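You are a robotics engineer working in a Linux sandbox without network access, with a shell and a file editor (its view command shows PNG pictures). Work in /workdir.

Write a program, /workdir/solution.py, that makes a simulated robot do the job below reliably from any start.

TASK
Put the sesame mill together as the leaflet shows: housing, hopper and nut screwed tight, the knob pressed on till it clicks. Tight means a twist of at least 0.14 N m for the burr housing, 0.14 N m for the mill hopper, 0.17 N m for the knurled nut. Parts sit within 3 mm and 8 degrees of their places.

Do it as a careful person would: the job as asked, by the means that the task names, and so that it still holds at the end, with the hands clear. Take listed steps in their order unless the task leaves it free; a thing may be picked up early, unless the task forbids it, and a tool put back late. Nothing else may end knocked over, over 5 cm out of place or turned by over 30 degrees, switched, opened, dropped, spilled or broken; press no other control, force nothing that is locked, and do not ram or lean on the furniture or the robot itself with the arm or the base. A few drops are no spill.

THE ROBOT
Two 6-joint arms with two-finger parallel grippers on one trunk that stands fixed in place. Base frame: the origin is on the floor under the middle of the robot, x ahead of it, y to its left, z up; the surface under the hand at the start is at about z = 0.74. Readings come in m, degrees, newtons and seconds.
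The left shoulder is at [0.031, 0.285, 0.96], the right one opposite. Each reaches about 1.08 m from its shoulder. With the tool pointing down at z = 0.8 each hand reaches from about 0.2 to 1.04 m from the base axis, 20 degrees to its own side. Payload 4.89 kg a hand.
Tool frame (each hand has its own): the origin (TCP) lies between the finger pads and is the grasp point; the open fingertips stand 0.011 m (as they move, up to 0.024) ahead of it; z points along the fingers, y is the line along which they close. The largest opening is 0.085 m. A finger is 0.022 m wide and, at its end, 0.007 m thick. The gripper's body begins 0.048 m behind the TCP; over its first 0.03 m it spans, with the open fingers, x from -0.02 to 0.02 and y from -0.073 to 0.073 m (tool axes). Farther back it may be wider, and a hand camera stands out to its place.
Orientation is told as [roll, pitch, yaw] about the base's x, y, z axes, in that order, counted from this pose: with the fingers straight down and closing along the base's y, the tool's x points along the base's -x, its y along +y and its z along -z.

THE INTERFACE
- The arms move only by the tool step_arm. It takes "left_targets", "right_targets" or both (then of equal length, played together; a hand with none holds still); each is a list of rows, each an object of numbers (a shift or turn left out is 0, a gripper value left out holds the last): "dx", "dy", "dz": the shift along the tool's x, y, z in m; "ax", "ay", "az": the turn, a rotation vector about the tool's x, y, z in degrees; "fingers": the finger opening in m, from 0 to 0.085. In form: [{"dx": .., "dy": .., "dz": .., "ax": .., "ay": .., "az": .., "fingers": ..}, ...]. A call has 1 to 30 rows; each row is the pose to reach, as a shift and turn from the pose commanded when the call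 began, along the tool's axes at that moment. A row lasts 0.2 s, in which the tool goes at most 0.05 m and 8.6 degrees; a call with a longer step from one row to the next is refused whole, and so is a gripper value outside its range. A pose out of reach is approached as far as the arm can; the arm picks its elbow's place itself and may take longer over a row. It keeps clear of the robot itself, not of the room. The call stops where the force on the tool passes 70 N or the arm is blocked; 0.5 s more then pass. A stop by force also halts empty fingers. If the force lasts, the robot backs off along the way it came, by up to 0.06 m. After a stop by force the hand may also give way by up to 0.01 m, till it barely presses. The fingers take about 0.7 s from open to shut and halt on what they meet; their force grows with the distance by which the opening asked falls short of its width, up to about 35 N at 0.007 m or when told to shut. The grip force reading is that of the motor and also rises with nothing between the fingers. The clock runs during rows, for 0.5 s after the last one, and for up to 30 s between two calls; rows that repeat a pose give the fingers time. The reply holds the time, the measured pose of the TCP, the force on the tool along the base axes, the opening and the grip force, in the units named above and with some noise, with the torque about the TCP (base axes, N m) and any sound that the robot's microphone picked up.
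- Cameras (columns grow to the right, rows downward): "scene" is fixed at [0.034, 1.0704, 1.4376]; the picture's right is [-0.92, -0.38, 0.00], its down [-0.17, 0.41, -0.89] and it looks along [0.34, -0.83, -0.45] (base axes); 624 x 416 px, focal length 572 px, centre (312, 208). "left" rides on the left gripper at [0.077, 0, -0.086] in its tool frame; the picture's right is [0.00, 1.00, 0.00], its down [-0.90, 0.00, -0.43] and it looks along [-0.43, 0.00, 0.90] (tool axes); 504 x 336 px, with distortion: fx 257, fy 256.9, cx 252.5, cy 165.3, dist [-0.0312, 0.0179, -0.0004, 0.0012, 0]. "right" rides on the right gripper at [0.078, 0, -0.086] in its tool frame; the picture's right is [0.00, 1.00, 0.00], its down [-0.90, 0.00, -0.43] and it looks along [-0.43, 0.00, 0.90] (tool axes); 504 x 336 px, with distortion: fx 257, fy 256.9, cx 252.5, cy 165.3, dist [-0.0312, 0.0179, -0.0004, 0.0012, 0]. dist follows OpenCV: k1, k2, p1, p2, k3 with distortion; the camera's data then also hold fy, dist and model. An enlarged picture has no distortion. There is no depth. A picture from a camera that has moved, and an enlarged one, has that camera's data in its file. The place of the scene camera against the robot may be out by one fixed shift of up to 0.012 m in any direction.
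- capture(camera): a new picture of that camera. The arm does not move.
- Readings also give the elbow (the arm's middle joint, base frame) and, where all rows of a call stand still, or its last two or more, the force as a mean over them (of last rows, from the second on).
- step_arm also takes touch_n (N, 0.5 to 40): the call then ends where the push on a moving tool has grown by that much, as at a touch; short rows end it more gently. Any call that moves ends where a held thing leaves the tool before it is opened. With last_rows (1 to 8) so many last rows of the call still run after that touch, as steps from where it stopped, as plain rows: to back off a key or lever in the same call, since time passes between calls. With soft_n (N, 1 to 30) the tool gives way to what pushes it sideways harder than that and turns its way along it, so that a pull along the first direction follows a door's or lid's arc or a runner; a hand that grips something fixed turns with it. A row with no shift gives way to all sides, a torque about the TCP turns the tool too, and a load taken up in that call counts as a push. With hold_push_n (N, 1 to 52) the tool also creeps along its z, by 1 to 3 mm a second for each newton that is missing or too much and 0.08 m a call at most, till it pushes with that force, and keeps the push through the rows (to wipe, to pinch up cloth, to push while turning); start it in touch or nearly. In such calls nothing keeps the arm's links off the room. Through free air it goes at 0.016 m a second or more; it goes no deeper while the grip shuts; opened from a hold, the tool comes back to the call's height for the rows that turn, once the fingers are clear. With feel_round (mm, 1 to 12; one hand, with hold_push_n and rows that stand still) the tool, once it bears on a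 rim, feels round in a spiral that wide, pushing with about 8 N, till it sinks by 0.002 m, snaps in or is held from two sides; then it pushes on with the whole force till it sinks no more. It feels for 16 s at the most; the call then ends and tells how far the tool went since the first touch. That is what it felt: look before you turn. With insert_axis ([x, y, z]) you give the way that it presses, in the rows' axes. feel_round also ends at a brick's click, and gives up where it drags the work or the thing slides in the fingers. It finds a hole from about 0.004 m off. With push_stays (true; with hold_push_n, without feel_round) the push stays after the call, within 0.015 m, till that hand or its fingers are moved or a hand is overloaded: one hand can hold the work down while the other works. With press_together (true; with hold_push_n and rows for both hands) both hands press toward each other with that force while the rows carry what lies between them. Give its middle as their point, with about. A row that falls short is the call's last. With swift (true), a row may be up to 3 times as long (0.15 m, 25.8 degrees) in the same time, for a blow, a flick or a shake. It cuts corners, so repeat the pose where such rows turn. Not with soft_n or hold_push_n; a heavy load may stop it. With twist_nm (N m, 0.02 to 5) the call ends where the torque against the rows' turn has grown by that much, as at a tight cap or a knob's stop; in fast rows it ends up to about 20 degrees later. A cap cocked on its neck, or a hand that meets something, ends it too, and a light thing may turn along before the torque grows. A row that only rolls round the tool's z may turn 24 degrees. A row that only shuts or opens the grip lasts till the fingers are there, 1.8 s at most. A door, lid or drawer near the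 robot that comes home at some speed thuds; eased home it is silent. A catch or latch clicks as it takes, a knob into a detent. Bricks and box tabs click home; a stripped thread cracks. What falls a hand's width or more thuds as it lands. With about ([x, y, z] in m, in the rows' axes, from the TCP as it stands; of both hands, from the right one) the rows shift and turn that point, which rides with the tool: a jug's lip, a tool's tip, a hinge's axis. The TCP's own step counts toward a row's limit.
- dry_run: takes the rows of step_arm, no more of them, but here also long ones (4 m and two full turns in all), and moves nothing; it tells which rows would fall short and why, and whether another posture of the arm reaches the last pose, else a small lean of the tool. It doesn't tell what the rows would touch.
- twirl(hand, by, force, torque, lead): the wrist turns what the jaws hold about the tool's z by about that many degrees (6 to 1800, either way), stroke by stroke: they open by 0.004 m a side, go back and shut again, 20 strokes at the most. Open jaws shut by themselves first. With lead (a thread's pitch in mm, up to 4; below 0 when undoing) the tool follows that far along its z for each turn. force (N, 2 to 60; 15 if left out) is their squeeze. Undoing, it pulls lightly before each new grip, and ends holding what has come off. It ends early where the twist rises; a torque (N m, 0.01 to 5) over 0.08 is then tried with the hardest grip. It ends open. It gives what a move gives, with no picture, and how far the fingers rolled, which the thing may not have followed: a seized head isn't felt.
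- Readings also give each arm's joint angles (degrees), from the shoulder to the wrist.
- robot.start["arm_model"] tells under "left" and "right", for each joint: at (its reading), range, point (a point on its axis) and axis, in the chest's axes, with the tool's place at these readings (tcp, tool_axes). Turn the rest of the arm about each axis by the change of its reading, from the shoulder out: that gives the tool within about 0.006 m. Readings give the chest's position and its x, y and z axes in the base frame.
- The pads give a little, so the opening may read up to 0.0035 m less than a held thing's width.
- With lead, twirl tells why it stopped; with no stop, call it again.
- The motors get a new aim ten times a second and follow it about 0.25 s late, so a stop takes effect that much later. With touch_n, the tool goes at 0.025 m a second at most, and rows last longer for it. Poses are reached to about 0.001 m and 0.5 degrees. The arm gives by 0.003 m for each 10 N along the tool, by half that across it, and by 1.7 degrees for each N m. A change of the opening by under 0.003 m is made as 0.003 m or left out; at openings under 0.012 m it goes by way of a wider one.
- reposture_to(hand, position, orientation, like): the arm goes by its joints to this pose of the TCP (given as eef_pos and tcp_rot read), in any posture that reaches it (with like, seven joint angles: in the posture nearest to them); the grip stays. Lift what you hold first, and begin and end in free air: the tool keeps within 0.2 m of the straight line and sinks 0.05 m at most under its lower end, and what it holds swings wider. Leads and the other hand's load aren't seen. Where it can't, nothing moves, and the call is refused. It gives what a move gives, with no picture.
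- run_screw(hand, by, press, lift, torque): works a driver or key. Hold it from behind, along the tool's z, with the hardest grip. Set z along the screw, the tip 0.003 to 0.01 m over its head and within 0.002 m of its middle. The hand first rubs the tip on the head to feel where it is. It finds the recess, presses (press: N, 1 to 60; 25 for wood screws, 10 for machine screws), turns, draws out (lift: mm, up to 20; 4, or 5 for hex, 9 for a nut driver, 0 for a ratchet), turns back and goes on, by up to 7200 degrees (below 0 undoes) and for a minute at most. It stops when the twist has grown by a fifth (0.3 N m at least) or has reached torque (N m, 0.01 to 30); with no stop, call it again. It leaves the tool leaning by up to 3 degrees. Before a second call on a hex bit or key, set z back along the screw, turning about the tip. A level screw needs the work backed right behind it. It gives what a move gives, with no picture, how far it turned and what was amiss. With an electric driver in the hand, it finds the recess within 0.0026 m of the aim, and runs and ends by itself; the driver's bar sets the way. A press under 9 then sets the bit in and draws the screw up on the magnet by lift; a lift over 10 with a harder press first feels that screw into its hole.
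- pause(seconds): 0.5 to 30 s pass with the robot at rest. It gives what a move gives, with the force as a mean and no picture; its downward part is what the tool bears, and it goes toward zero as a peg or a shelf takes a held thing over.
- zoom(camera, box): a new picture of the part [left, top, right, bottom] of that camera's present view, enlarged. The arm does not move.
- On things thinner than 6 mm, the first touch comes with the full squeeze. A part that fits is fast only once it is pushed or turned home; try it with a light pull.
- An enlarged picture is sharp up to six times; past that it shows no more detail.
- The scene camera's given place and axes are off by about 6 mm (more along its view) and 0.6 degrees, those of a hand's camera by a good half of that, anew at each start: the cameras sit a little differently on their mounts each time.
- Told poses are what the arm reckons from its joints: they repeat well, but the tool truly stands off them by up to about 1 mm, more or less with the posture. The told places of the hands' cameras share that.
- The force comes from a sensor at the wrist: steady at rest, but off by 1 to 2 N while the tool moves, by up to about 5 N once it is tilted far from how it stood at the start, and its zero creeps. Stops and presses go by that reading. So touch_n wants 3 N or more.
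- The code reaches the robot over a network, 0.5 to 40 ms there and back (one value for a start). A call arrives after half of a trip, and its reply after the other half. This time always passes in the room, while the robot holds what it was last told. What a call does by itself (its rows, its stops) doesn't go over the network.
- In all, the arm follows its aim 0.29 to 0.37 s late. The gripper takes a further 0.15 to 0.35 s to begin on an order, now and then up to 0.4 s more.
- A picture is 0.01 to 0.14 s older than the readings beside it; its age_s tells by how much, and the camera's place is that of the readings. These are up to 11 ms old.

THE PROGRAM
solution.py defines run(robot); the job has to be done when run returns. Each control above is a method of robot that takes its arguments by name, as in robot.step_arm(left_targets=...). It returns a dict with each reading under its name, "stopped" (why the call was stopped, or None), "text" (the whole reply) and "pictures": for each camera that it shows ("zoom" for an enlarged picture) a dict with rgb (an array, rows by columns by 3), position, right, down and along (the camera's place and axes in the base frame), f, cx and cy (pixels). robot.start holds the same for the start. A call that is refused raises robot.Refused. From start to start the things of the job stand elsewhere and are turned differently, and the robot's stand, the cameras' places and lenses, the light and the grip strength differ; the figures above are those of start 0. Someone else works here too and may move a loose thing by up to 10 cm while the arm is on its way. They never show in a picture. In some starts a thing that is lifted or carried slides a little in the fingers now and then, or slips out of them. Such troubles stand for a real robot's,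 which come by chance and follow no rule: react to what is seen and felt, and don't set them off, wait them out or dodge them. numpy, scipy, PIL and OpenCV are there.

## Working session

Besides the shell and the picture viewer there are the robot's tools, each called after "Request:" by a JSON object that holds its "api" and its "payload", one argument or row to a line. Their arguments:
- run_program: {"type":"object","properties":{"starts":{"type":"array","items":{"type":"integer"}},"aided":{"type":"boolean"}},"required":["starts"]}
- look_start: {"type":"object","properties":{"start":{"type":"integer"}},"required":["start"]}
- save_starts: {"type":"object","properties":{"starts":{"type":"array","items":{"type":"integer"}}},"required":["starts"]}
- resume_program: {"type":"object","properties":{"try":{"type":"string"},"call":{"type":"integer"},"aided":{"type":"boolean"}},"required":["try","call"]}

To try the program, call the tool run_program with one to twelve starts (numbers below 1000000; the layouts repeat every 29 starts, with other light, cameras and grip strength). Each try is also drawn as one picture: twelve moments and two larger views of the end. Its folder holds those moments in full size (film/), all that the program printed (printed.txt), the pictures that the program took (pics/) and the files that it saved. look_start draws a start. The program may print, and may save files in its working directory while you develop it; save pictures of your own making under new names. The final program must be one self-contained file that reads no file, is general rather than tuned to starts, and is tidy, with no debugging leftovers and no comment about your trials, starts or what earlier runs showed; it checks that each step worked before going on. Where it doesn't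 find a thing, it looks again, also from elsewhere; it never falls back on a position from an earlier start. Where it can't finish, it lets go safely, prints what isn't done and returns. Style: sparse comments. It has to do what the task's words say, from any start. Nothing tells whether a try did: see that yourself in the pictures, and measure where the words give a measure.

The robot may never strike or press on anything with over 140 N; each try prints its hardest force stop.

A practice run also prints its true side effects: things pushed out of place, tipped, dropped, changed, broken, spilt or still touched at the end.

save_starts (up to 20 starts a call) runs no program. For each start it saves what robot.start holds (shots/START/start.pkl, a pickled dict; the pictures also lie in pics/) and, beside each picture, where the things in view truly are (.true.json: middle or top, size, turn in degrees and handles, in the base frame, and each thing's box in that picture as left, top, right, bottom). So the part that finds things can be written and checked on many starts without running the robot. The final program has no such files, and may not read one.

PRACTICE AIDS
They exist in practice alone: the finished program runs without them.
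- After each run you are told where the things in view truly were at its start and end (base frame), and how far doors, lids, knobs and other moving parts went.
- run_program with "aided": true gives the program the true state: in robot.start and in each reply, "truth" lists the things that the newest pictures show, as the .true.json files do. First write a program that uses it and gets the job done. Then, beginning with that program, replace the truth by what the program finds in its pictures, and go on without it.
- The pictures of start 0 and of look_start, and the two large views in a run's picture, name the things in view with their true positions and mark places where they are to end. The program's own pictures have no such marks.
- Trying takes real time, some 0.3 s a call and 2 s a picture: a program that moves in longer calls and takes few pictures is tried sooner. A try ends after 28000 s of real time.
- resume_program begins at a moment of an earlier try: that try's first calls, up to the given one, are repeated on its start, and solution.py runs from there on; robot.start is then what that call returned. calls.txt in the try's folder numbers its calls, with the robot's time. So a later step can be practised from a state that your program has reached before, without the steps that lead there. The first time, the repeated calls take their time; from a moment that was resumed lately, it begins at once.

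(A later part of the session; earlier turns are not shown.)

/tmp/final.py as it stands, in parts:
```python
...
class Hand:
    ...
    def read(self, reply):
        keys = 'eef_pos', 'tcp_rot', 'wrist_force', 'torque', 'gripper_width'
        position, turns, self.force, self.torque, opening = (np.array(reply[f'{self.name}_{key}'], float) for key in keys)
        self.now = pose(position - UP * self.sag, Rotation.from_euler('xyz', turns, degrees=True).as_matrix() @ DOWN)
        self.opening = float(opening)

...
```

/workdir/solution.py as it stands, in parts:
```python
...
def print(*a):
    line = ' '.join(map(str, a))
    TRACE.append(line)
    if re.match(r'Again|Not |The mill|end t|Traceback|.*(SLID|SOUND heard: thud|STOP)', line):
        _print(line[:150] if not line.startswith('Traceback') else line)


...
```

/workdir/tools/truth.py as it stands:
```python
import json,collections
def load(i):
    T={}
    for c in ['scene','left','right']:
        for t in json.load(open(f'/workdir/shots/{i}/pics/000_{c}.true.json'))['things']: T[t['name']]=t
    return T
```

```bash
cd /workdir && sed -n 1460,1790p /tmp/final.py
```

```text
    def measure_mill(self, hand):
        """Whether the mill shows near its known place, which is then corrected."""
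        name = self.widest()
        shape, T = SHAPES[name], self.parts[name]
        shot = hand.shoot(apply(T, UP * shape.height), 0.04)
        self.shift_mill(slide(shape, T, [shot], 0.01, others=self.others(name))[1][:3, 3] - T[:3, 3])
        start, others = self.parts[name], self.others(name)
        found = fit(shape, start, [shot], [2, 2, 0.05, 0.05, 0.05, 0.1], others=others)
        if shape.period and 'ring' not in self.mill:
            found = find_key(shape, found, [shot], others)
            found = fit(shape, found, [shot], [1, 1, 0.05, 0.05, 0.05, 3], True, others, (0.7, 0.4, 0.3))
        self.shift_mill(found[:3, 3] - start[:3, 3])
        self.parts[name] = self.seat(name, yaw_of(found))
        return match(shape, found, [shot], others=others) > 0.35

    def find_mill(self, hand):
        name = self.widest()
        shape, T = SHAPES[name], self.parts[name]
        self.travel(hand, self.view_from_above(hand, np.r_[self.axis[:2], self.top()], 0.3, 22))
        shot = hand.shoot(T[:3, 3], 0.17)
        found = slide(shape, T, [shot], 0.13, 0.002, others=self.others(name))[1]
        self.shift_mill(found[:3, 3] - T[:3, 3])

    def measure_shaft(self, hand):
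        shape = SHAPES['tip']
        T = self.seat('shaft', yaw_of(self.parts['shaft']))
        foot = T[:3, 3]
        shot = hand.shoot(apply(T, UP * shape.height), 0.012)
        T = slide(shape, T, [shot], 0.007, 0.25 * MM)[1]
        T = fit(shape, T, [shot], [1, 1, 0.1, 0.05, 0.05, 0.1], spreads=(0.5, 0.3, 0.2))
        T = fit(shape, find_key(shape, T, [shot]), [shot], [1, 1, 0.1, 0.05, 0.05, 5], True, spreads=(0.3, 0.2, 0.15))
        lean = np.cross(UP, unit(apply(T, UP * shape.height) - foot))
        self.parts['shaft'] = pose(foot, spin(lean, 180 / np.pi) @ spin(UP, yaw_of(T)))

    def measure_crank(self, hand):
        """The crank's direction, and how far it droops on the shaft till the nut holds it."""
        shape, others = SHAPES['crank'], self.others('crank')
        shot = hand.shoot(apply(self.parts['crank'], np.array([PIN / 2, 0, 0])), 0.05)
        droops, play = ((1.2,), 0.1) if 'nut' in self.mill else ((0, 6), 1)
        tried = [self.seat('crank') @ pose(axes=posture(droop, heading)) for heading in range(0, 360, 3) for droop in droops]
        tried.sort(key=lambda T: -match(shape, T, [shot], True, others, 4, 260))
        poses = [fit(shape, T, [shot], [1.5, 1.5, 0.1, 0.3 * play, play, 3], True, others, frame=T[:3, :3]) for T in tried[:4]]
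        self.parts['crank'] = max(poses, key=lambda T: match(shape, T, [shot], True, others, least=260))

    def place_of(self, name):
        """Where the part's foot comes to rest."""
        if name == 'knob':
            return apply(self.parts['crank'], np.array([PIN, 0, 0.0055]))
        return self.seat(name)[:3, 3]

    def over_place(self, name, T):
        return np.linalg.norm(T[:2, 3] - self.place_of(name)[:2]) < 0.012

    def goal(self, hand, yaw):
        """The tool's pose at about that yaw with the held part in its place."""
        return pose(self.place_of(hand.part), spin(UP, yaw + yaw_of(pose(axes=DOWN) @ hand.held))) @ inv(hand.held)

    def tool_yaw(self, hand):
        """A yaw for the tool at which the held part fits its mate; the crank is to point to the hand that will hold it."""
        name, grip = hand.part, yaw_of(pose(axes=DOWN) @ hand.held)
        if name == 'nut':
            return yaw_of(self.parts['crank'])
        if name == 'shaft':
            return max(range(-180, 180, 30), key=lambda yaw: self.merit(hand, self.goal(hand, yaw), 0.02, name) - abs(yaw) / 60)
        wanted = wrap(self.crank_heading() - grip) if name == 'crank' else 110 if name in THREADS else 0
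        if name in MATES:
            mate, period = MATES[name]
            return wanted + wrap(yaw_of(self.parts[mate]) - grip - wanted, period)
        return wanted

    def crank_heading(self):
        side = -1 if 'nut' in self.parts and self.parts['nut'][1, 3] > 0.15 else 1
        return side * np.interp(self.axis[0], [0.66, 0.8], [95, 135])

    def sight(self, hand):
        """Brings the camera over the part's place, with the part beside it, and measures both."""
        name = hand.part
        for _ in range(3):
            height = self.top() + points_of(name, hand.held)[:, 2].max() + 0.018
            over = pose(np.r_[self.place_of(name)[:2], height], facing(self.tool_yaw(hand)))
            views = (over @ pose(axes=spin(UP, -turn)) @ pose((-0.058, 0, 0)) for turn in (0, 60, -60, 90, -90, 120, -120, 180))
            view = next((view for view in views if self.clear(hand, view)), None)
            if view is None:
                raise Failure(f'the {hand.name} arm does not reach the mill')
            self.travel(hand, view)
            if self.measure_mill(hand):
                break
            self.find_mill(hand)
        else:
            raise Failure('the mill was not found')
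        if name in ON_SHAFT:
            self.measure_shaft(hand)
        if 'crank' in self.mill:
            self.measure_crank(hand)
        if not self.inspect(hand):
            raise Failure(f'the {name} sits askew in the fingers')

    def work_in(self, hand, goal):
        """Eases the ring off the housing's rim into its bore; the mill may slide a little."""
        hand.push(6)
        if hand.now[2, 3] > goal[2, 3] + 0.011:
            hand.push(8, feel_round=2)
        self.shift_mill(hand.now[:3, 3] - goal[:3, 3])

    def bring(self, hand):
        """Lowers the held part on to its place, or as near as the shaft's tip lets the hand come."""
        name = hand.part
        start = THREADS[name][1] * MM if name in THREADS else 0
        for _ in range(3):
            self.sight(hand)
            goal = self.goal(hand, self.tool_yaw(hand))
            lean = self.parts['shaft'][:3, 2] * [0.1, 0.1, 0] if name in ON_SHAFT else 0
            entry = 0.016 if name == 'knob' else self.top() - self.place_of(name)[2]
            palm = self.top() + 0.0015 - (goal[2, 3] + 0.048)
            above = shifted(goal, lean + UP * (entry + 0.005))
            self.travel(hand, above)
            hand.settle(above)
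            path = [shifted(goal, lean + UP * (entry - 0.012))] * int(entry > 0.02)
            path.append(shifted(goal, lean * (name == 'nut') + UP * max(palm, start - 0.008)))
            hand.snapped = False
            touched = hand.follow(path, touch_n=5, rest=1)
            if name == 'ring' and touched and 0.012 < hand.now[2, 3] - goal[2, 3] < 0.018:
                self.work_in(hand, goal)
            entered = hand.now[2, 3] - goal[2, 3] < max(palm, start) + MARGINS.get(name, 3.5) * MM
            if entered and (touched or palm > -0.003) or name == 'knob' and hand.snapped:
                return
            hand.follow([shifted(hand.aim, UP * (above[2, 3] - hand.aim[2, 3]))], pace=0.5)
        raise Failure(f'the {name} does not go into its place')

    def look_at_seat(self, hand, name):
        """How well a part shows in or just over its place, and its pose there."""
        shape, others = SHAPES[name], self.others(name)
        seat = pose(self.place_of(name), spin(UP, yaw_of(self.parts[name])))
        shot = hand.shoot(middle_of(name, seat), 0.08 if name == 'crank' else shape.reach + 0.012)
        starts = [shifted(seat, UP * up * MM) for up in (0, 2, 4, 6, 8)]
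        poses = [fit(shape, T, [shot], [0.2, 0.2, 3, 0.3, 0.3, 3], True, others, (1, 0.6, 0.3)) for T in starts]
        return best_of((match(shape, T, [shot], True, others), T) for T in poses)

    def sunk(self, name, T):
        return T[2, 3] - self.place_of(name)[2] < 0.0025

    def fell_in(self, hand, name):
        """Whether a part that slipped out has fallen into its place and needs nothing more."""
        if not self.over_place(name, hand.load):
            return False
        self.parts[name] = pose(self.place_of(name), spin(UP, yaw_of(hand.load)))
        self.travel(hand, self.view_from_above(hand, apply(self.parts[name], UP * SHAPES[name].height), 0.19, 8))
        quality, self.parts[name] = self.look_at_seat(hand, name)
        if quality < 0.35:
            del self.parts[name]
        return quality >= 0.35 and self.sunk(name, self.parts[name]) and name not in (*THREADS, 'knob')

    def done(self, name):
        self.parts[name] = pose(self.place_of(name), spin(UP, yaw_of(self.parts[name])))
        self.mill.append(name)

    def set_in(self, name):
        hand = self.fetch(name)
        self.bring(hand)
        if name == 'crank':
            turn = wrap(self.crank_heading() - yaw_of(hand.load))
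            hand.follow([turned(shifted(hand.aim, UP * 0.0005), self.axis, turn)], pace=0.5)
        self.let_go(hand)
        if name in ('cone', 'ring'):
            quality, self.parts[name] = self.look_at_seat(hand, name)
            if quality > 0.25 and not self.sunk(name, self.parts[name]):
                raise Failure(f'the {name} has not sunk to its seat')
        self.done(name)

    def screw_on(self, name):
        """Screws housing or hopper home; the push keeps the cup from turning along."""
        hand = self.fetch(name)
        self.bring(hand)
        self.mill.append(name)
        seat = self.parts[name] = self.seat(name)
        centre, total, tight = hand.load[:2, 3], 0, False
        while total < 900 and not tight:
            if wrap(hand.yaw + 110, 400) < 15 or hand.load[2, 3] < seat[2, 3] - 0.005:
                self.regrip(hand, np.r_[centre, max(hand.load[2, 3], seat[2, 3])], 0, 110)
            push = 10 if total < 400 else 15 if total < 600 else 19
            hand.push(push)
            twist = np.clip(0.18 - hand.torque[2], 0.08, 0.3)
            stopped, gain = hand.roll(hand.yaw + 110, pace=0.7 if total < 400 else 0.38, hold_push_n=push, twist_nm=twist)
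            total += max(gain, 10)
            if stopped:
                hand.push(push)
                total += hand.roll(9, pace=0.13, hold_push_n=push, rest=1)[1]
            # fingers that have slid far down would hold the part below as well
            tight = hand.torque[2] > 0.19 and total > 490 and -0.008 < hand.load[2, 3] - seat[2, 3] < 0.003
        self.let_go(hand)
        self.parts[name] = seat
        if not tight:
            raise Failure(f'the {name} is not screwed tight')

    def screw_nut(self, name):
        """Screws the nut home while the other hand's fingers stand either side of the crank's arm."""
        hand = self.fetch(name)
        helper = self.other(hand)
        self.bring(hand)
        self.mill.append(name)
        self.parts[name] = self.seat(name)
        middle = yaw_of(self.parts['crank'])
        fork = backed(self.seat('crank', middle) @ pose((0.057, 0, 0), facing(180, 52)), 0.014)
        self.travel(helper, backed(fork, 0.05), 0.04)
        try:
            helper.follow([fork], touch_n=4)
            helper.grip(0.016)
            seat, (pitch, start), total, stopped = self.place_of(name), THREADS[name], 0, False
            first = next(a for a in range(75, 0, -5) if hand.links.slack(pose(hand.now[:3, 3], facing(middle + a))) > 6 or a == 5)
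            while total < 2800 and not (stopped and total > 2400):
                if wrap(hand.yaw - middle + 75, 400) < 15:
                    self.regrip(hand, seat + UP * max(start - pitch * total / 360, 0) * MM, middle, middle + first)
                stopped, gain = hand.roll(wrap(hand.yaw - middle) + 75, twist_nm=np.clip(0.2 - hand.torque[2], 0.1, 0.3))
                total += max(gain, 15)
            twists = []
            # the pads slip on the knurl once the nut is tight; short strokes keep it between them
            while len(twists) < 36 and sum(twist > 0.195 for twist in twists) < 4:
                for yaw in (first, -15, first - 30):
                    self.regrip(hand, seat, middle, middle + yaw)
                    for _ in range(3):
                        hand.roll(12, pace=0.15, rest=1)
                        twists.append(hand.torque[2])
            self.let_go(hand)
        finally:
            helper.grip(0.04)
            helper.follow([backed(fork, 0.05)], pace=0.5)
        self.parts[name] = self.seat(name)
        self.park(helper)
        if max(twists) < 0.185:
            raise Failure('the nut is not screwed tight')

    def press_knob(self, name):
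        """Sets the knob on the crank's pin and presses on its top with both fingertips till it clicks."""
        hand = self.fetch(name)
        self.bring(hand)
        self.let_go(hand)
        hand.grip(0.013)
        heading = yaw_of(self.parts['crank'])
        above = pose(np.r_[self.parts[name][:2, 3], hand.aim[2, 3]], facing(heading - 90 * np.sign(heading)))
        hand.follow([above], rest=1)
        hand.settle(above)
        touched = hand.follow([shifted(above, -UP * 0.016)], touch_n=4)
        for force in (14, 24, 34, 44):
            if touched and not hand.snapped:
                hand.push(force, 5)
        hand.ease()
        hand.follow([above], 0.04, pace=0.5)
        if not touched:
            del self.parts[name]
            raise Failure('the knob has fallen off its pin')
        self.mill.append(name)
        if not hand.snapped:
            raise Failure('the knob did not click')

    def free_hands(self):
        """Puts back what is held; a part that is on the mill is only let go."""
        for hand in self.hands:
            try:
                if hand.part in self.mill:
                    self.let_go(hand)
                elif hand.part:
                    self.set_down(hand, self.origins[hand.part])
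            except Dropped as trouble:
                print(f'On the way back {trouble}.')

    def draw_near(self):
        """Brings a cup that stands at the edge of the arms' reach a little nearer."""
        if min(hand.links.slack(pose(self.axis + UP * 0.19, DOWN)) for hand in self.hands) < 15:
            self.set_down(self.fetch('cup'), shifted(self.origins['cup'], -0.04 * unit(self.origins['cup'][:3, 3] * [1, 1, 0])))
            self.parts['cup'] = pose((*self.axis[:2], self.table))

    def prepare(self):
        for _ in range(3):
            self.find(['cup'])
            if 'cup' not in self.parts:
                break
            try:
                for hand in self.hands:
                    if not hand.misfit.any():
                        self.calibrate(hand)
                self.find(ORDER)
                return self.draw_near()
            except Failure as trouble:
                print(f'Again: {trouble}.')
                del self.parts['cup']
        raise Failure('the cup was not found')

    def start_afresh(self):
        """Searches for all loose parts anew, as one may have been moved or taken for another."""
        loose = [name for name in ORDER if name not in self.mill]
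        self.parts = {name: self.parts[name] for name in self.mill}
        self.blocked.clear()
        self.find(loose)

    def fit_part(self, name):
        steps = {'housing': self.screw_on, 'hopper': self.screw_on, 'nut': self.screw_nut, 'knob': self.press_knob}
        for attempt in range(8):
            try:
                return steps.get(name, self.set_in)(name)
            except Failure as trouble:
                self.upset.add(name)
                self.free_hands()
                if name in self.mill or attempt == 7:
                    raise
                if isinstance(trouble, Dropped) and self.fell_in(trouble.hand, name):
                    return self.done(name)
                print(f'Again: {trouble}.')
                if attempt in (2, 5):
                    self.start_afresh()


def run(robot):
    job = Job(robot)
    left = list(ORDER)
    try:
        job.prepare()
        while left:
            job.fit_part(left[0])
            left.pop(0)
        print('The mill is put together.')
    except (Failure, robot.Refused) as trouble:
        print(f'Not finished: {trouble}. Not done: {", ".join(left)}.')
    for hand in job.hands * 2:
        try:
            job.park(hand)
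        except (Failure, robot.Refused) as trouble:
            print(f'Not parked: {trouble}.')
```

```bash
cd /workdir && rm -rf /tmp/src_v8 && cp -r src /tmp/src_v8 && python tools/build.py --final && cmp solution.py /tmp/final.py && python -m pyflakes solution.py 2>/dev/null; python -c "import ast,sys; ast.parse(open('/workdir/solution.py').read()); print('ok')"; grep -n "DEV\|open(\|pickle\|truth" solution.py; md5sum solution.py
```

```text
ok
9738e96c17f8c0750c328d957136eebd  solution.py
```

Request:
{"api": "run_program", "payload": {
  "starts": [126,122,127,128,144]
}}

```text
start 126: the program ran to its end; ended at 910 s after 484 calls; force stops 0; side effects: none; picture: runs/048_start126/film.png
truly, at the start (base frame, m): mill cup middle [0.7, 0.037, 0.763], turned -118.0 degrees; mill shaft middle [0.724, 0.199, 0.803], turned -92.0 degrees; cone burr middle [0.596, 0.34, 0.762], turned -109.0 degrees; ring burr middle [0.505, 0.449, 0.752], turned 139.0 degrees; spacer sleeve middle [0.761, 0.33, 0.771], turned 4.0 degrees; hopper lid middle [0.509, -0.395, 0.757], turned 102.0 degrees; mill crank middle [0.682, -0.215, 0.768], turned -83.0 degrees; burr housing middle [0.477, 0.201, 0.761], turned -20.0 degrees; mill hopper middle [0.583, -0.051, 0.765], turned -118.0 degrees; knurled nut middle [0.602, -0.258, 0.757], turned 27.0 degrees; crank knob middle [0.756, -0.294, 0.752], turned 170.0 degrees; burr board middle [0.637, 0.282, 0.752], turned -92.0 degrees; crank board middle [0.597, -0.264, 0.749], turned -83.0 degrees
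truly, at the end (base frame, m): mill cup middle [0.7, 0.037, 0.763], turned -119.0 degrees; cone burr middle [0.699, 0.037, 0.806], turned -100.0 degrees; ring burr middle [0.7, 0.037, 0.804], turned 94.0 degrees; spacer sleeve middle [0.7, 0.038, 0.841], turned -5.0 degrees; hopper lid middle [0.7, 0.037, 0.852], turned 101.0 degrees; mill crank middle [0.693, 0.07, 0.872], turned 102.0 degrees; burr housing middle [0.7, 0.037, 0.793], turned -87.0 degrees; mill hopper middle [0.7, 0.037, 0.825], turned 170.0 degrees; knurled nut middle [0.7, 0.039, 0.884], turned -130.0 degrees; crank knob middle [0.685, 0.103, 0.881], turned -9.0 degrees
Again: the knob slipped out.
The mill is put together.

start 122: the program ran to its end; ended at 898 s after 504 calls; force stops 0; side effects: none; picture: runs/048_start122/film.png
truly, at the start (base frame, m): mill cup middle [0.469, -0.079, 0.763], turned 168.0 degrees; mill shaft middle [0.527, 0.126, 0.803], turned -89.0 degrees; cone burr middle [0.484, 0.21, 0.762], turned -25.0 degrees; ring burr middle [0.312, 0.187, 0.761], turned 21.0 degrees; spacer sleeve middle [0.578, 0.368, 0.762], turned -18.0 degrees; hopper lid middle [0.566, -0.19, 0.748], turned -72.0 degrees; mill crank middle [0.554, -0.332, 0.768], turned -86.0 degrees; burr housing middle [0.449, 0.095, 0.764], turned 20.0 degrees; mill hopper middle [0.336, -0.175, 0.765], turned 60.0 degrees; knurled nut middle [0.423, -0.378, 0.757], turned 3.0 degrees; crank knob middle [0.582, -0.113, 0.752], turned -126.0 degrees; crank board middle [0.467, -0.377, 0.749], turned -86.0 degrees; burr board middle [0.435, 0.204, 0.752], turned -89.0 degrees; mill leaflet middle [0.777, -0.02, 0.873], turned -80.0 degrees
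truly, at the end (base frame, m): mill cup middle [0.47, -0.08, 0.763], turned 155.0 degrees; mill shaft middle [0.47, -0.08, 0.833], turned -112.0 degrees; cone burr middle [0.47, -0.08, 0.806], turned -51.0 degrees; ring burr middle [0.47, -0.08, 0.804], turned -69.0 degrees; spacer sleeve middle [0.47, -0.08, 0.841], turned -31.0 degrees; hopper lid middle [0.47, -0.08, 0.852], turned -60.0 degrees; mill crank middle [0.471, -0.048, 0.872], turned 89.0 degrees; burr housing middle [0.47, -0.08, 0.793], turned -68.0 degrees; mill hopper middle [0.47, -0.08, 0.825], turned -12.0 degrees; knurled nut middle [0.47, -0.079, 0.884], turned -174.0 degrees; crank knob middle [0.471, -0.013, 0.882], turned -134.0 degrees; crank board middle [0.467, -0.377, 0.749], turned -86.0 degrees; napkin middle [0.562, -0.794, 0.763], its own corners [[0.57, -0.81, 0.74], [0.653, -0.778, 0.741], [0.503, -0.775, 0.793], [0.468, -0.75, 0.741]], 15% lying open
The mill is put together.

start 127: the program ran to its end; ended at 905 s after 496 calls; force stops 0; side effects: none; picture: runs/048_start127/film.png
truly, at the start (base frame, m): mill cup middle [0.607, -0.056, 0.763], turned -117.0 degrees; mill shaft middle [0.608, 0.189, 0.803], turned -87.0 degrees; cone burr middle [0.515, 0.286, 0.762], turned -22.0 degrees; ring burr middle [0.572, 0.061, 0.752], turned 158.0 degrees; spacer sleeve middle [0.64, 0.314, 0.771], turned 151.0 degrees; hopper lid middle [0.381, -0.42, 0.755], turned -15.0 degrees; mill crank middle [0.614, -0.252, 0.768], turned -90.0 degrees; burr housing middle [0.453, 0.471, 0.755], turned 150.0 degrees; mill hopper middle [0.407, -0.099, 0.765], turned 89.0 degrees; knurled nut middle [0.517, -0.32, 0.757], turned -17.0 degrees; crank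 knob middle [0.551, -0.447, 0.752], turned 127.0 degrees; mill leaflet middle [0.811, 0.046, 0.873], turned -85.0 degrees; crank board middle [0.524, -0.29, 0.749], turned -90.0 degrees; burr board middle [0.513, 0.265, 0.752], turned -87.0 degrees
truly, at the end (base frame, m): mill cup middle [0.605, -0.056, 0.763], turned -120.0 degrees; mill shaft middle [0.605, -0.055, 0.833], turned -112.0 degrees; ring burr middle [0.605, -0.056, 0.804], turned 77.0 degrees; spacer sleeve middle [0.605, -0.055, 0.841], turned 127.0 degrees; hopper lid middle [0.605, -0.055, 0.852], turned -6.0 degrees; mill crank middle [0.605, -0.022, 0.872], turned 88.0 degrees; burr housing middle [0.605, -0.056, 0.793], turned 77.0 degrees; mill hopper middle [0.605, -0.056, 0.825], turned 16.0 degrees; knurled nut middle [0.604, -0.054, 0.884], turned 171.0 degrees; crank knob middle [0.606, 0.012, 0.881], turned 72.0 degrees; napkin middle [0.612, -0.744, 0.763], its own corners [[0.62, -0.76, 0.74], [0.703, -0.728, 0.741], [0.553, -0.725, 0.793], [0.518, -0.7, 0.741]], 15% lying open; crank board middle [0.524, -0.29, 0.749], turned -90.0 degrees; burr board middle [0.513, 0.265, 0.752], turned -87.0 degrees
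The mill is put together.

start 128: the program ran to its end; ended at 1124 s after 599 calls; force stops 0; side effects: none; picture: runs/048_start128/film.png
truly, at the start (base frame, m): mill cup middle [0.435, -0.056, 0.763], turned 152.0 degrees; mill shaft middle [0.527, 0.108, 0.803], turned -91.0 degrees; cone burr middle [0.433, 0.231, 0.762], turned -36.0 degrees; ring burr middle [0.514, 0.183, 0.761], turned 29.0 degrees; spacer sleeve middle [0.561, 0.34, 0.747], turned 178.0 degrees; hopper lid middle [0.28, -0.411, 0.757], turned 112.0 degrees; mill crank middle [0.493, -0.35, 0.768], turned -90.0 degrees; burr housing middle [0.289, 0.251, 0.762], turned -48.0 degrees; mill hopper middle [0.599, -0.4, 0.765], turned 27.0 degrees; knurled nut middle [0.442, -0.373, 0.757], turned -45.0 degrees; crank knob middle [0.402, -0.469, 0.761], turned 17.0 degrees; crank board middle [0.403, -0.387, 0.749], turned -90.0 degrees; burr board middle [0.438, 0.189, 0.752], turned -91.0 degrees; mill leaflet middle [0.717, -0.105, 0.873], turned -92.0 degrees
truly, at the end (base frame, m): mill cup middle [0.436, -0.058, 0.763], turned 155.0 degrees; ring burr middle [0.436, -0.058, 0.804], turned 114.0 degrees; spacer sleeve middle [0.436, -0.057, 0.841], turned 80.0 degrees; hopper lid middle [0.436, -0.057, 0.852], turned 176.0 degrees; mill crank middle [0.435, -0.024, 0.872], turned 90.0 degrees; burr housing middle [0.436, -0.058, 0.793], turned -67.0 degrees; mill hopper middle [0.436, -0.058, 0.825], turned -41.0 degrees; knurled nut middle [0.435, -0.055, 0.884], turned 135.0 degrees; crank knob middle [0.435, 0.01, 0.881], turned -82.0 degrees; crank board middle [0.403, -0.387, 0.749], turned -90.0 degrees; napkin middle [0.512, -0.844, 0.763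], its own corners [[0.521, -0.86, 0.74], [0.603, -0.828, 0.741], [0.453, -0.825, 0.793], [0.418, -0.8, 0.741]], 15% lying open
Again: the sleeve slipped out.
Again: the nut is not where it was.
The mill is put together.

start 144: the program ran to its end; ended at 942 s after 504 calls; force stops 0; side effects: none; picture: runs/048_start144/film.png
truly, at the start (base frame, m): mill cup middle [0.58, 0.077, 0.763], turned -65.0 degrees; mill shaft middle [0.611, 0.271, 0.803], turned -93.0 degrees; cone burr middle [0.502, 0.348, 0.762], turned 164.0 degrees; ring burr middle [0.419, 0.12, 0.752], turned 88.0 degrees; spacer sleeve middle [0.453, 0.372, 0.771], turned -19.0 degrees; hopper lid middle [0.487, -0.153, 0.757], turned -164.0 degrees; mill crank middle [0.603, -0.226, 0.768], turned -99.0 degrees; burr housing middle [0.448, 0.206, 0.76], turned 60.0 degrees; mill hopper middle [0.656, -0.313, 0.771], turned 96.0 degrees; knurled nut middle [0.558, -0.199, 0.757], turned 32.0 degrees; crank knob middle [0.567, -0.356, 0.761], turned -49.0 degrees; crank board middle [0.508, -0.25, 0.749], turned -99.0 degrees; burr board middle [0.525, 0.355, 0.752], turned -93.0 degrees; mill leaflet middle [0.826, 0.014, 0.873], turned -90.0 degrees
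truly, at the end (base frame, m): mill cup middle [0.581, 0.077, 0.763], turned -61.0 degrees; mill shaft middle [0.581, 0.078, 0.833], turned -110.0 degrees; cone burr middle [0.581, 0.077, 0.806], turned 130.0 degrees; ring burr middle [0.582, 0.077, 0.804], turned 174.0 degrees; spacer sleeve middle [0.581, 0.077, 0.841], turned -18.0 degrees; hopper lid middle [0.581, 0.077, 0.852], turned -159.0 degrees; mill crank middle [0.582, 0.11, 0.872], turned 89.0 degrees; burr housing middle [0.581, 0.077, 0.793], turned -5.0 degrees; mill hopper middle [0.581, 0.077, 0.825], turned 24.0 degrees; knurled nut middle [0.581, 0.079, 0.884], turned -144.0 degrees; crank knob middle [0.582, 0.145, 0.881], turned -42.0 degrees; napkin middle [0.612, -0.694, 0.763], its own corners [[0.62, -0.71, 0.74], [0.703, -0.678, 0.741], [0.552, -0.675, 0.793], [0.517, -0.651, 0.741]], 15% lying open; burr board middle [0.525, 0.355, 0.752], turned -93.0 degrees
Again: the hopper is not where it was.
Again: the nut slipped out.
The mill is put together.
```

```bash
cd /workdir && md5sum solution.py && ls runs | tail -8 && ls runs/048_start126 && for s in 126 122 127 128 144; do echo == $s; cat runs/048_start$s/printed.txt; grep -n -i "heard" runs/048_start$s/calls.txt | head; done; head -5 runs/048_start126/calls.txt
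```

```text
9738e96c17f8c0750c328d957136eebd  solution.py
046_start115
047_start26
047_start28
048_start122
048_start126
048_start127
048_start128
048_start144
calls.txt
film
film.png
pics
printed.txt
solution.py
== 126
Again: the knob slipped out.
The mill is put together.
== 122
The mill is put together.
== 127
The mill is put together.
== 128
Again: the sleeve slipped out.
Again: the nut is not where it was.
The mill is put together.
== 144
Again: the hopper is not where it was.
Again: the nut slipped out.
The mill is put together.
1 1.5 s step_arm
2 1.5 s capture
3 3.6 s step_arm
4 3.6 s capture
5 5.8 s step_arm
```

View /workdir/runs/048_start126/film.png

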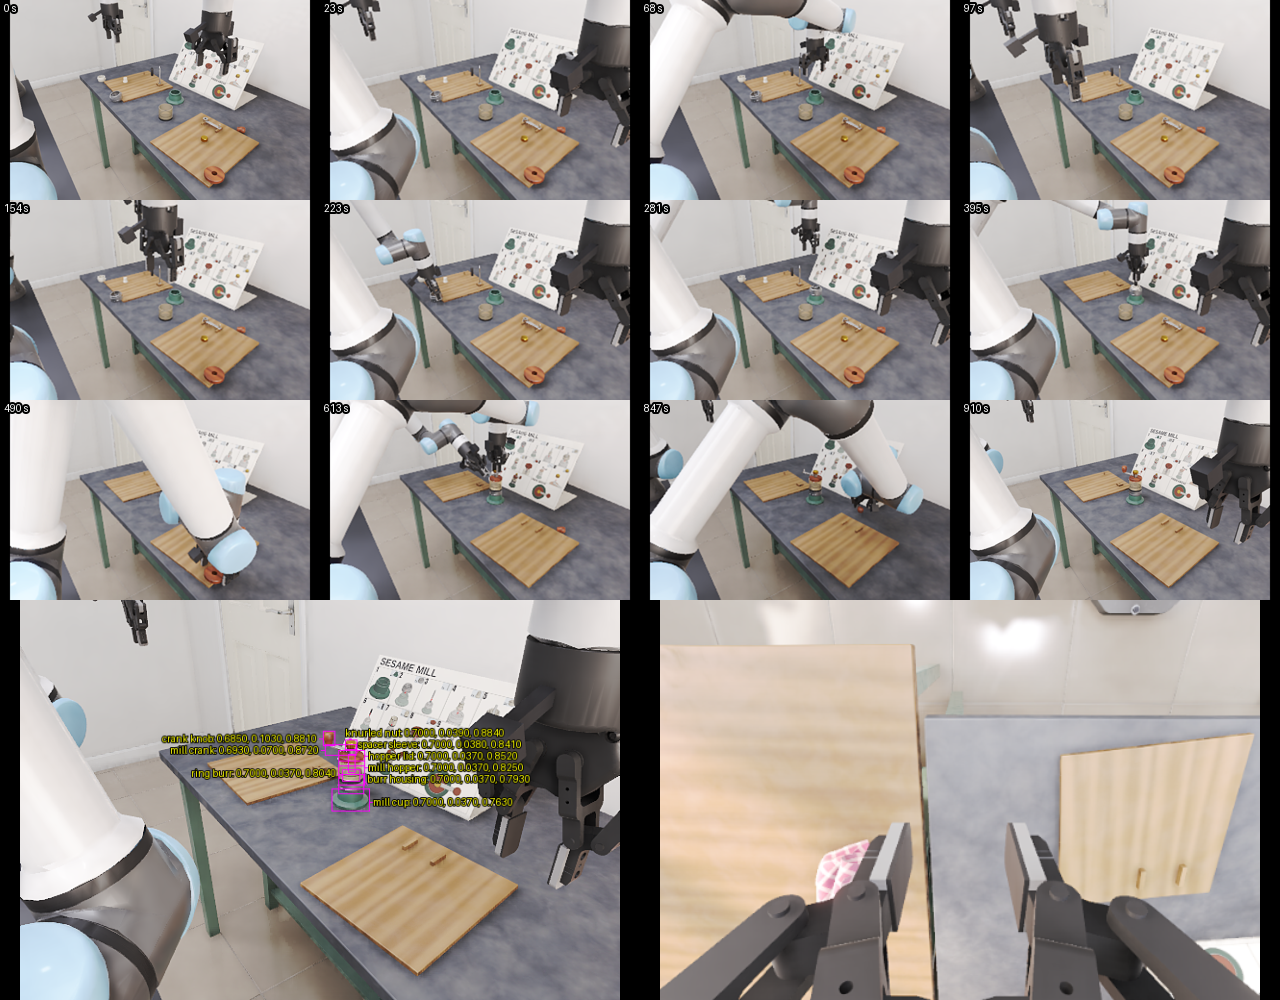

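Request:
{"api": "run_program", "payload": {
  "starts": [116,119,131,133,136,138,140]
}}

```text
start 116: the program ran to its end; ended at 848 s after 474 calls; force stops 0; side effects: none; picture: runs/049_start116/film.png
truly, at the start (base frame, m): mill cup middle [0.501, -0.068, 0.763], turned 67.0 degrees; mill shaft middle [0.514, 0.16, 0.803], turned -90.0 degrees; cone burr middle [0.473, 0.293, 0.762], turned 75.0 degrees; ring burr middle [0.444, 0.05, 0.752], turned -112.0 degrees; spacer sleeve middle [0.634, 0.377, 0.762], turned -31.0 degrees; hopper lid middle [0.24, -0.208, 0.748], turned -160.0 degrees; mill crank middle [0.523, -0.286, 0.768], turned -87.0 degrees; burr housing middle [0.298, 0.157, 0.764], turned -174.0 degrees; mill hopper middle [0.43, -0.237, 0.774], turned -8.0 degrees; knurled nut middle [0.456, -0.338, 0.757], turned -131.0 degrees; crank knob middle [0.405, -0.538, 0.752], turned 90.0 degrees; mill leaflet middle [0.729, 0.009, 0.873], turned -94.0 degrees; crank board middle [0.435, -0.33, 0.749], turned -87.0 degrees; burr board middle [0.424, 0.24, 0.752], turned -90.0 degrees
truly, at the end (base frame, m): mill cup middle [0.502, -0.071, 0.763], turned 65.0 degrees; ring burr middle [0.502, -0.07, 0.804], turned -73.0 degrees; spacer sleeve middle [0.502, -0.07, 0.841], turned -46.0 degrees; hopper lid middle [0.502, -0.07, 0.852], turned -154.0 degrees; mill crank middle [0.502, -0.037, 0.872], turned 90.0 degrees; burr housing middle [0.502, -0.071, 0.793], turned 108.0 degrees; mill hopper middle [0.502, -0.07, 0.825], turned -79.0 degrees; knurled nut middle [0.502, -0.068, 0.884], turned 51.0 degrees; crank knob middle [0.502, -0.002, 0.881], turned -122.0 degrees; crank board middle [0.435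, -0.33, 0.749], turned -87.0 degrees; napkin middle [0.512, -0.794, 0.763], its own corners [[0.52, -0.81, 0.74], [0.603, -0.778, 0.741], [0.453, -0.775, 0.793], [0.418, -0.75, 0.741]], 15% lying open; burr board middle [0.424, 0.24, 0.752], turned -90.0 degrees
The mill is put together.

start 119: the program ran to its end; ended at 827 s after 449 calls; force stops 0; side effects: none; picture: runs/049_start119/film.png
truly, at the start (base frame, m): mill cup middle [0.6, -0.069, 0.763], turned 24.0 degrees; mill shaft middle [0.66, 0.195, 0.803], turned -79.0 degrees; cone burr middle [0.556, 0.286, 0.762], turned -158.0 degrees; ring burr middle [0.442, 0.19, 0.761], turned -79.0 degrees; spacer sleeve middle [0.509, 0.376, 0.771], turned 177.0 degrees; hopper lid middle [0.514, -0.248, 0.757], turned -148.0 degrees; mill crank middle [0.673, -0.32, 0.768], turned -88.0 degrees; burr housing middle [0.619, 0.112, 0.76], turned -65.0 degrees; mill hopper middle [0.42, -0.388, 0.77], turned -21.0 degrees; knurled nut middle [0.577, -0.391, 0.757], turned 48.0 degrees; crank knob middle [0.514, -0.427, 0.761], turned 128.0 degrees; crank board middle [0.584, -0.361, 0.749], turned -88.0 degrees; burr board middle [0.556, 0.255, 0.752], turned -79.0 degrees; mill leaflet middle [0.859, -0.083, 0.873], turned -94.0 degrees
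truly, at the end (base frame, m): mill cup middle [0.602, -0.07, 0.763], turned 22.0 degrees; mill shaft middle [0.602, -0.069, 0.833], turned -109.0 degrees; cone burr middle [0.602, -0.069, 0.806], turned -170.0 degrees; ring burr middle [0.603, -0.07, 0.804], turned -132.0 degrees; spacer sleeve middle [0.602, -0.069, 0.841], turned 165.0 degrees; hopper lid middle [0.602, -0.069, 0.852], turned -146.0 degrees; mill crank middle [0.601, -0.036, 0.872], turned 92.0 degrees; burr housing middle [0.602, -0.07, 0.793], turned -133.0 degrees; mill hopper middle [0.602, -0.07, 0.825], turned -93.0 degrees; knurled nut middle [0.602, -0.067, 0.884], turned -124.0 degrees; crank knob middle [0.6, -0.002, 0.881], turned 66.0 degrees; crank board middle [0.584, -0.361, 0.749], turned -88.0 degrees
The mill is put together.

start 131: the program ran to its end; ended at 970 s after 546 calls; force stops 0; side effects: none; picture: runs/049_start131/film.png
truly, at the start (base frame, m): mill cup middle [0.416, 0.022, 0.763], turned -42.0 degrees; mill shaft middle [0.519, 0.213, 0.803], turned -79.0 degrees; cone burr middle [0.409, 0.237, 0.762], turned 52.0 degrees; ring burr middle [0.285, 0.138, 0.757], turned 82.0 degrees; spacer sleeve middle [0.408, 0.349, 0.771], turned -68.0 degrees; hopper lid middle [0.483, -0.468, 0.756], turned -173.0 degrees; mill crank middle [0.525, -0.294, 0.768], turned -90.0 degrees; burr housing middle [0.703, 0.297, 0.755], turned 166.0 degrees; mill hopper middle [0.282, -0.247, 0.771], turned -130.0 degrees; knurled nut middle [0.378, -0.336, 0.757], turned -71.0 degrees; crank knob middle [0.393, -0.148, 0.752], turned -33.0 degrees; mill leaflet middle [0.74, -0.069, 0.873], turned -79.0 degrees; crank board middle [0.435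, -0.332, 0.749], turned -90.0 degrees; burr board middle [0.416, 0.274, 0.752], turned -79.0 degrees
truly, at the end (base frame, m): mill cup middle [0.418, 0.023, 0.763], turned -38.0 degrees; ring burr middle [0.418, 0.022, 0.804], turned 97.0 degrees; spacer sleeve middle [0.417, 0.024, 0.841], turned -85.0 degrees; hopper lid middle [0.417, 0.023, 0.852], turned -174.0 degrees; mill crank middle [0.416, 0.056, 0.872], turned 92.0 degrees; burr housing middle [0.418, 0.023, 0.793], turned 99.0 degrees; mill hopper middle [0.418, 0.023, 0.825], turned 162.0 degrees; knurled nut middle [0.417, 0.025, 0.884], turned 115.0 degrees; crank knob middle [0.415, 0.091, 0.881], turned -162.0 degrees; crank board middle [0.435, -0.332, 0.749], turned -90.0 degrees; napkin middle [0.512, -0.794, 0.763], its own corners [[0.52, -0.81, 0.74], [0.603, -0.778, 0.741], [0.452, -0.775, 0.793], [0.417, -0.751, 0.741]], 15% lying open; burr board middle [0.416, 0.274, 0.752], turned -79.0 degrees
Again: the knob slipped out.
Again: the knob slipped out.
The mill is put together.

start 133: the program ran to its end; ended at 808 s after 456 calls; force stops 0; side effects: none; picture: runs/049_start133/film.png
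truly, at the start (base frame, m): mill cup middle [0.461, -0.017, 0.763], turned 28.0 degrees; mill shaft middle [0.539, 0.138, 0.803], turned -95.0 degrees; cone burr middle [0.451, 0.278, 0.762], turned -82.0 degrees; ring burr middle [0.317, 0.018, 0.752], turned -179.0 degrees; spacer sleeve middle [0.296, 0.279, 0.747], turned 89.0 degrees; hopper lid middle [0.34, -0.265, 0.757], turned 168.0 degrees; mill crank middle [0.568, -0.313, 0.768], turned -92.0 degrees; burr housing middle [0.606, 0.226, 0.762], turned -21.0 degrees; mill hopper middle [0.565, -0.476, 0.774], turned 91.0 degrees; knurled nut middle [0.442, -0.301, 0.757], turned -9.0 degrees; crank knob middle [0.472, -0.173, 0.752], turned -7.0 degrees; burr board middle [0.455, 0.225, 0.752], turned -95.0 degrees; crank board middle [0.476, -0.348, 0.749], turned -92.0 degrees; mill leaflet middle [0.767, -0.039, 0.873], turned -87.0 degrees
truly, at the end (base frame, m): mill cup middle [0.463, -0.016, 0.763], turned 26.0 degrees; mill shaft middle [0.463, -0.015, 0.833], turned -111.0 degrees; cone burr middle [0.463, -0.016, 0.806], turned -111.0 degrees; ring burr middle [0.463, -0.016, 0.804], turned 94.0 degrees; spacer sleeve middle [0.463, -0.015, 0.841], turned 166.0 degrees; hopper lid middle [0.463, -0.015, 0.852], turned 175.0 degrees; mill crank middle [0.462, 0.018, 0.872], turned 92.0 degrees; burr housing middle [0.463, -0.016, 0.793], turned -86.0 degrees; mill hopper middle [0.463, -0.016, 0.825], turned 22.0 degrees; knurled nut middle [0.463, -0.013, 0.884], turned -178.0 degrees; crank knob middle [0.461, 0.052, 0.881], turned -30.0 degrees; crank board middle [0.476, -0.348, 0.749], turned -92.0 degrees; napkin middle [0.562, -0.794, 0.763], its own corners [[0.57, -0.81, 0.74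], [0.653, -0.778, 0.741], [0.503, -0.775, 0.793], [0.468, -0.75, 0.741]], 15% lying open
The mill is put together.

start 136: the program ran to its end; ended at 878 s after 485 calls; force stops 0; side effects: none; picture: runs/049_start136/film.png
truly, at the start (base frame, m): mill cup middle [0.628, -0.015, 0.763], turned -130.0 degrees; mill shaft middle [0.642, 0.153, 0.803], turned -100.0 degrees; cone burr middle [0.609, 0.197, 0.762], turned -26.0 degrees; ring burr middle [0.589, 0.313, 0.761], turned 131.0 degrees; spacer sleeve middle [0.646, 0.36, 0.771], turned -25.0 degrees; hopper lid middle [0.457, -0.495, 0.755], turned 0.0 degrees; mill crank middle [0.663, -0.297, 0.768], turned -85.0 degrees; burr housing middle [0.5, 0.121, 0.763], turned 135.0 degrees; mill hopper middle [0.639, -0.133, 0.765], turned -31.0 degrees; knurled nut middle [0.516, -0.302, 0.757], turned 169.0 degrees; crank knob middle [0.572, -0.546, 0.752], turned -143.0 degrees; burr board middle [0.566, 0.248, 0.752], turned -100.0 degrees; crank board middle [0.577, -0.344, 0.749], turned -85.0 degrees; mill leaflet middle [0.864, -0.066, 0.873], turned -88.0 degrees
truly, at the end (base frame, m): mill cup middle [0.627, -0.017, 0.763], turned -130.0 degrees; ring burr middle [0.628, -0.017, 0.804], turned 65.0 degrees; spacer sleeve middle [0.628, -0.016, 0.841], turned -48.0 degrees; hopper lid middle [0.627, -0.016, 0.852], turned -3.0 degrees; mill crank middle [0.629, 0.017, 0.872], turned 88.0 degrees; burr housing middle [0.627, -0.017, 0.793], turned 65.0 degrees; mill hopper middle [0.627, -0.017, 0.825], turned -105.0 degrees; knurled nut middle [0.627, -0.014, 0.884], turned -11.0 degrees; crank knob middle [0.63, 0.052, 0.881], turned -26.0 degrees; crank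 board middle [0.577, -0.344, 0.749], turned -85.0 degrees
Again: the nut slipped out.
The mill is put together.

start 138: the program ran to its end; ended at 1045 s after 506 calls; force stops 0; side effects: none; picture: runs/049_start138/film.png
truly, at the start (base frame, m): mill cup middle [0.6, -0.034, 0.763], turned 83.0 degrees; mill shaft middle [0.617, 0.226, 0.803], turned -83.0 degrees; cone burr middle [0.48, 0.29, 0.762], turned 7.0 degrees; ring burr middle [0.492, 0.149, 0.757], turned 15.0 degrees; spacer sleeve middle [0.539, 0.47, 0.762], turned 68.0 degrees; hopper lid middle [0.503, -0.401, 0.757], turned 22.0 degrees; mill crank middle [0.627, -0.283, 0.768], turned -89.0 degrees; burr housing middle [0.666, 0.309, 0.762], turned 136.0 degrees; mill hopper middle [0.481, -0.038, 0.765], turned -19.0 degrees; knurled nut middle [0.514, -0.291, 0.757], turned 38.0 degrees; crank knob middle [0.431, -0.406, 0.761], turned 93.0 degrees; crank board middle [0.538, -0.323, 0.749], turned -89.0 degrees; burr board middle [0.518, 0.295, 0.752], turned -83.0 degrees; mill leaflet middle [0.815, 0.04, 0.873], turned -89.0 degrees
truly, at the end (base frame, m): mill cup middle [0.599, -0.023, 0.763], turned 97.0 degrees; mill shaft middle [0.599, -0.023, 0.833], turned 147.0 degrees; cone burr middle [0.6, -0.023, 0.806], turned 27.0 degrees; ring burr middle [0.599, -0.023, 0.808], turned 76.0 degrees; spacer sleeve middle [0.539, 0.47, 0.762], turned 68.0 degrees; hopper lid middle [0.503, -0.401, 0.757], turned 22.0 degrees; mill crank middle [0.627, -0.283, 0.768], turned -89.0 degrees; burr housing middle [0.599, -0.023, 0.793], turned 79.0 degrees; mill hopper middle [0.481, -0.038, 0.765], turned -19.0 degrees; knurled nut middle [0.514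, -0.291, 0.757], turned 38.0 degrees; crank knob middle [0.431, -0.406, 0.761], turned 93.0 degrees; napkin middle [0.612, -0.744, 0.763], its own corners [[0.62, -0.76, 0.74], [0.703, -0.728, 0.741], [0.552, -0.725, 0.793], [0.517, -0.701, 0.741]], 15% lying open; crank board middle [0.538, -0.323, 0.749], turned -89.0 degrees; burr board middle [0.518, 0.295, 0.752], turned -83.0 degrees
Again: the shaft slipped out.
Again: the ring has not sunk to its seat.
Again: the ring was not gripped.
Again: the ring was not gripped.
Again: the ring was not gripped.
Again: the ring was not gripped.
Again: the ring was not gripped.
Again: the ring is not where it was.
Not finished: the ring is not where it was. Not done: ring, sleeve, hopper, lid, crank, nut, knob.

start 140: the program ran to its end; ended at 1898 s after 723 calls; force stops 0; side effects: none; picture: runs/049_start140/film.png
truly, at the start (base frame, m): mill cup middle [0.503, -0.06, 0.763], turned -118.0 degrees; mill shaft middle [0.556, 0.154, 0.803], turned -91.0 degrees; cone burr middle [0.419, 0.273, 0.762], turned -82.0 degrees; ring burr middle [0.46, 0.446, 0.752], turned -130.0 degrees; spacer sleeve middle [0.507, 0.112, 0.771], turned 103.0 degrees; hopper lid middle [0.558, -0.172, 0.753], turned -162.0 degrees; mill crank middle [0.569, -0.285, 0.768], turned -88.0 degrees; burr housing middle [0.58, 0.081, 0.76], turned -121.0 degrees; mill hopper middle [0.331, -0.428, 0.772], turned 174.0 degrees; knurled nut middle [0.466, -0.381, 0.757], turned -11.0 degrees; crank knob middle [0.411, -0.499, 0.752], turned -118.0 degrees; mill leaflet middle [0.782, -0.002, 0.873], turned -87.0 degrees; crank board middle [0.48, -0.326, 0.749], turned -88.0 degrees; burr board middle [0.468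, 0.236, 0.752], turned -91.0 degrees; napkin middle [0.562, -0.794, 0.763], its own corners [[0.57, -0.81, 0.74], [0.653, -0.778, 0.741], [0.503, -0.775, 0.793], [0.468, -0.75, 0.741]], 15% lying open
truly, at the end (base frame, m): mill cup middle [0.503, -0.06, 0.763], turned -119.0 degrees; mill shaft middle [0.587, 0.062, 0.745], turned 58.0 degrees; cone burr middle [0.419, 0.273, 0.762], turned -82.0 degrees; ring burr middle [0.46, 0.446, 0.752], turned -130.0 degrees; spacer sleeve middle [0.507, 0.112, 0.771], turned 103.0 degrees; hopper lid middle [0.558, -0.172, 0.753], turned -162.0 degrees; mill crank middle [0.569, -0.285, 0.768], turned -88.0 degrees; burr housing middle [0.503, -0.06, 0.793], turned 169.0 degrees; mill hopper middle [0.331, -0.428, 0.772], turned 174.0 degrees; knurled nut middle [0.466, -0.381, 0.757], turned -11.0 degrees; crank knob middle [0.411, -0.499, 0.752], turned -118.0 degrees; crank board middle [0.48, -0.326, 0.749], turned -88.0 degrees; napkin middle [0.562, -0.794, 0.763], its own corners [[0.57, -0.81, 0.74], [0.653, -0.778, 0.741], [0.503, -0.775, 0.793], [0.468, -0.75, 0.741]], 15% lying open
Again: the shaft slipped out.
Again: the shaft was not gripped.
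Again: the shaft does not stay upright.
Again: the shaft does not stay upright.
Again: the shaft does not stay upright.
Again: the shaft does not stay upright.
Again: the shaft does not stay upright.
Not finished: the shaft does not stay upright. Not done: shaft, cone, ring, sleeve, hopper, lid, crank, nut, knob.
```

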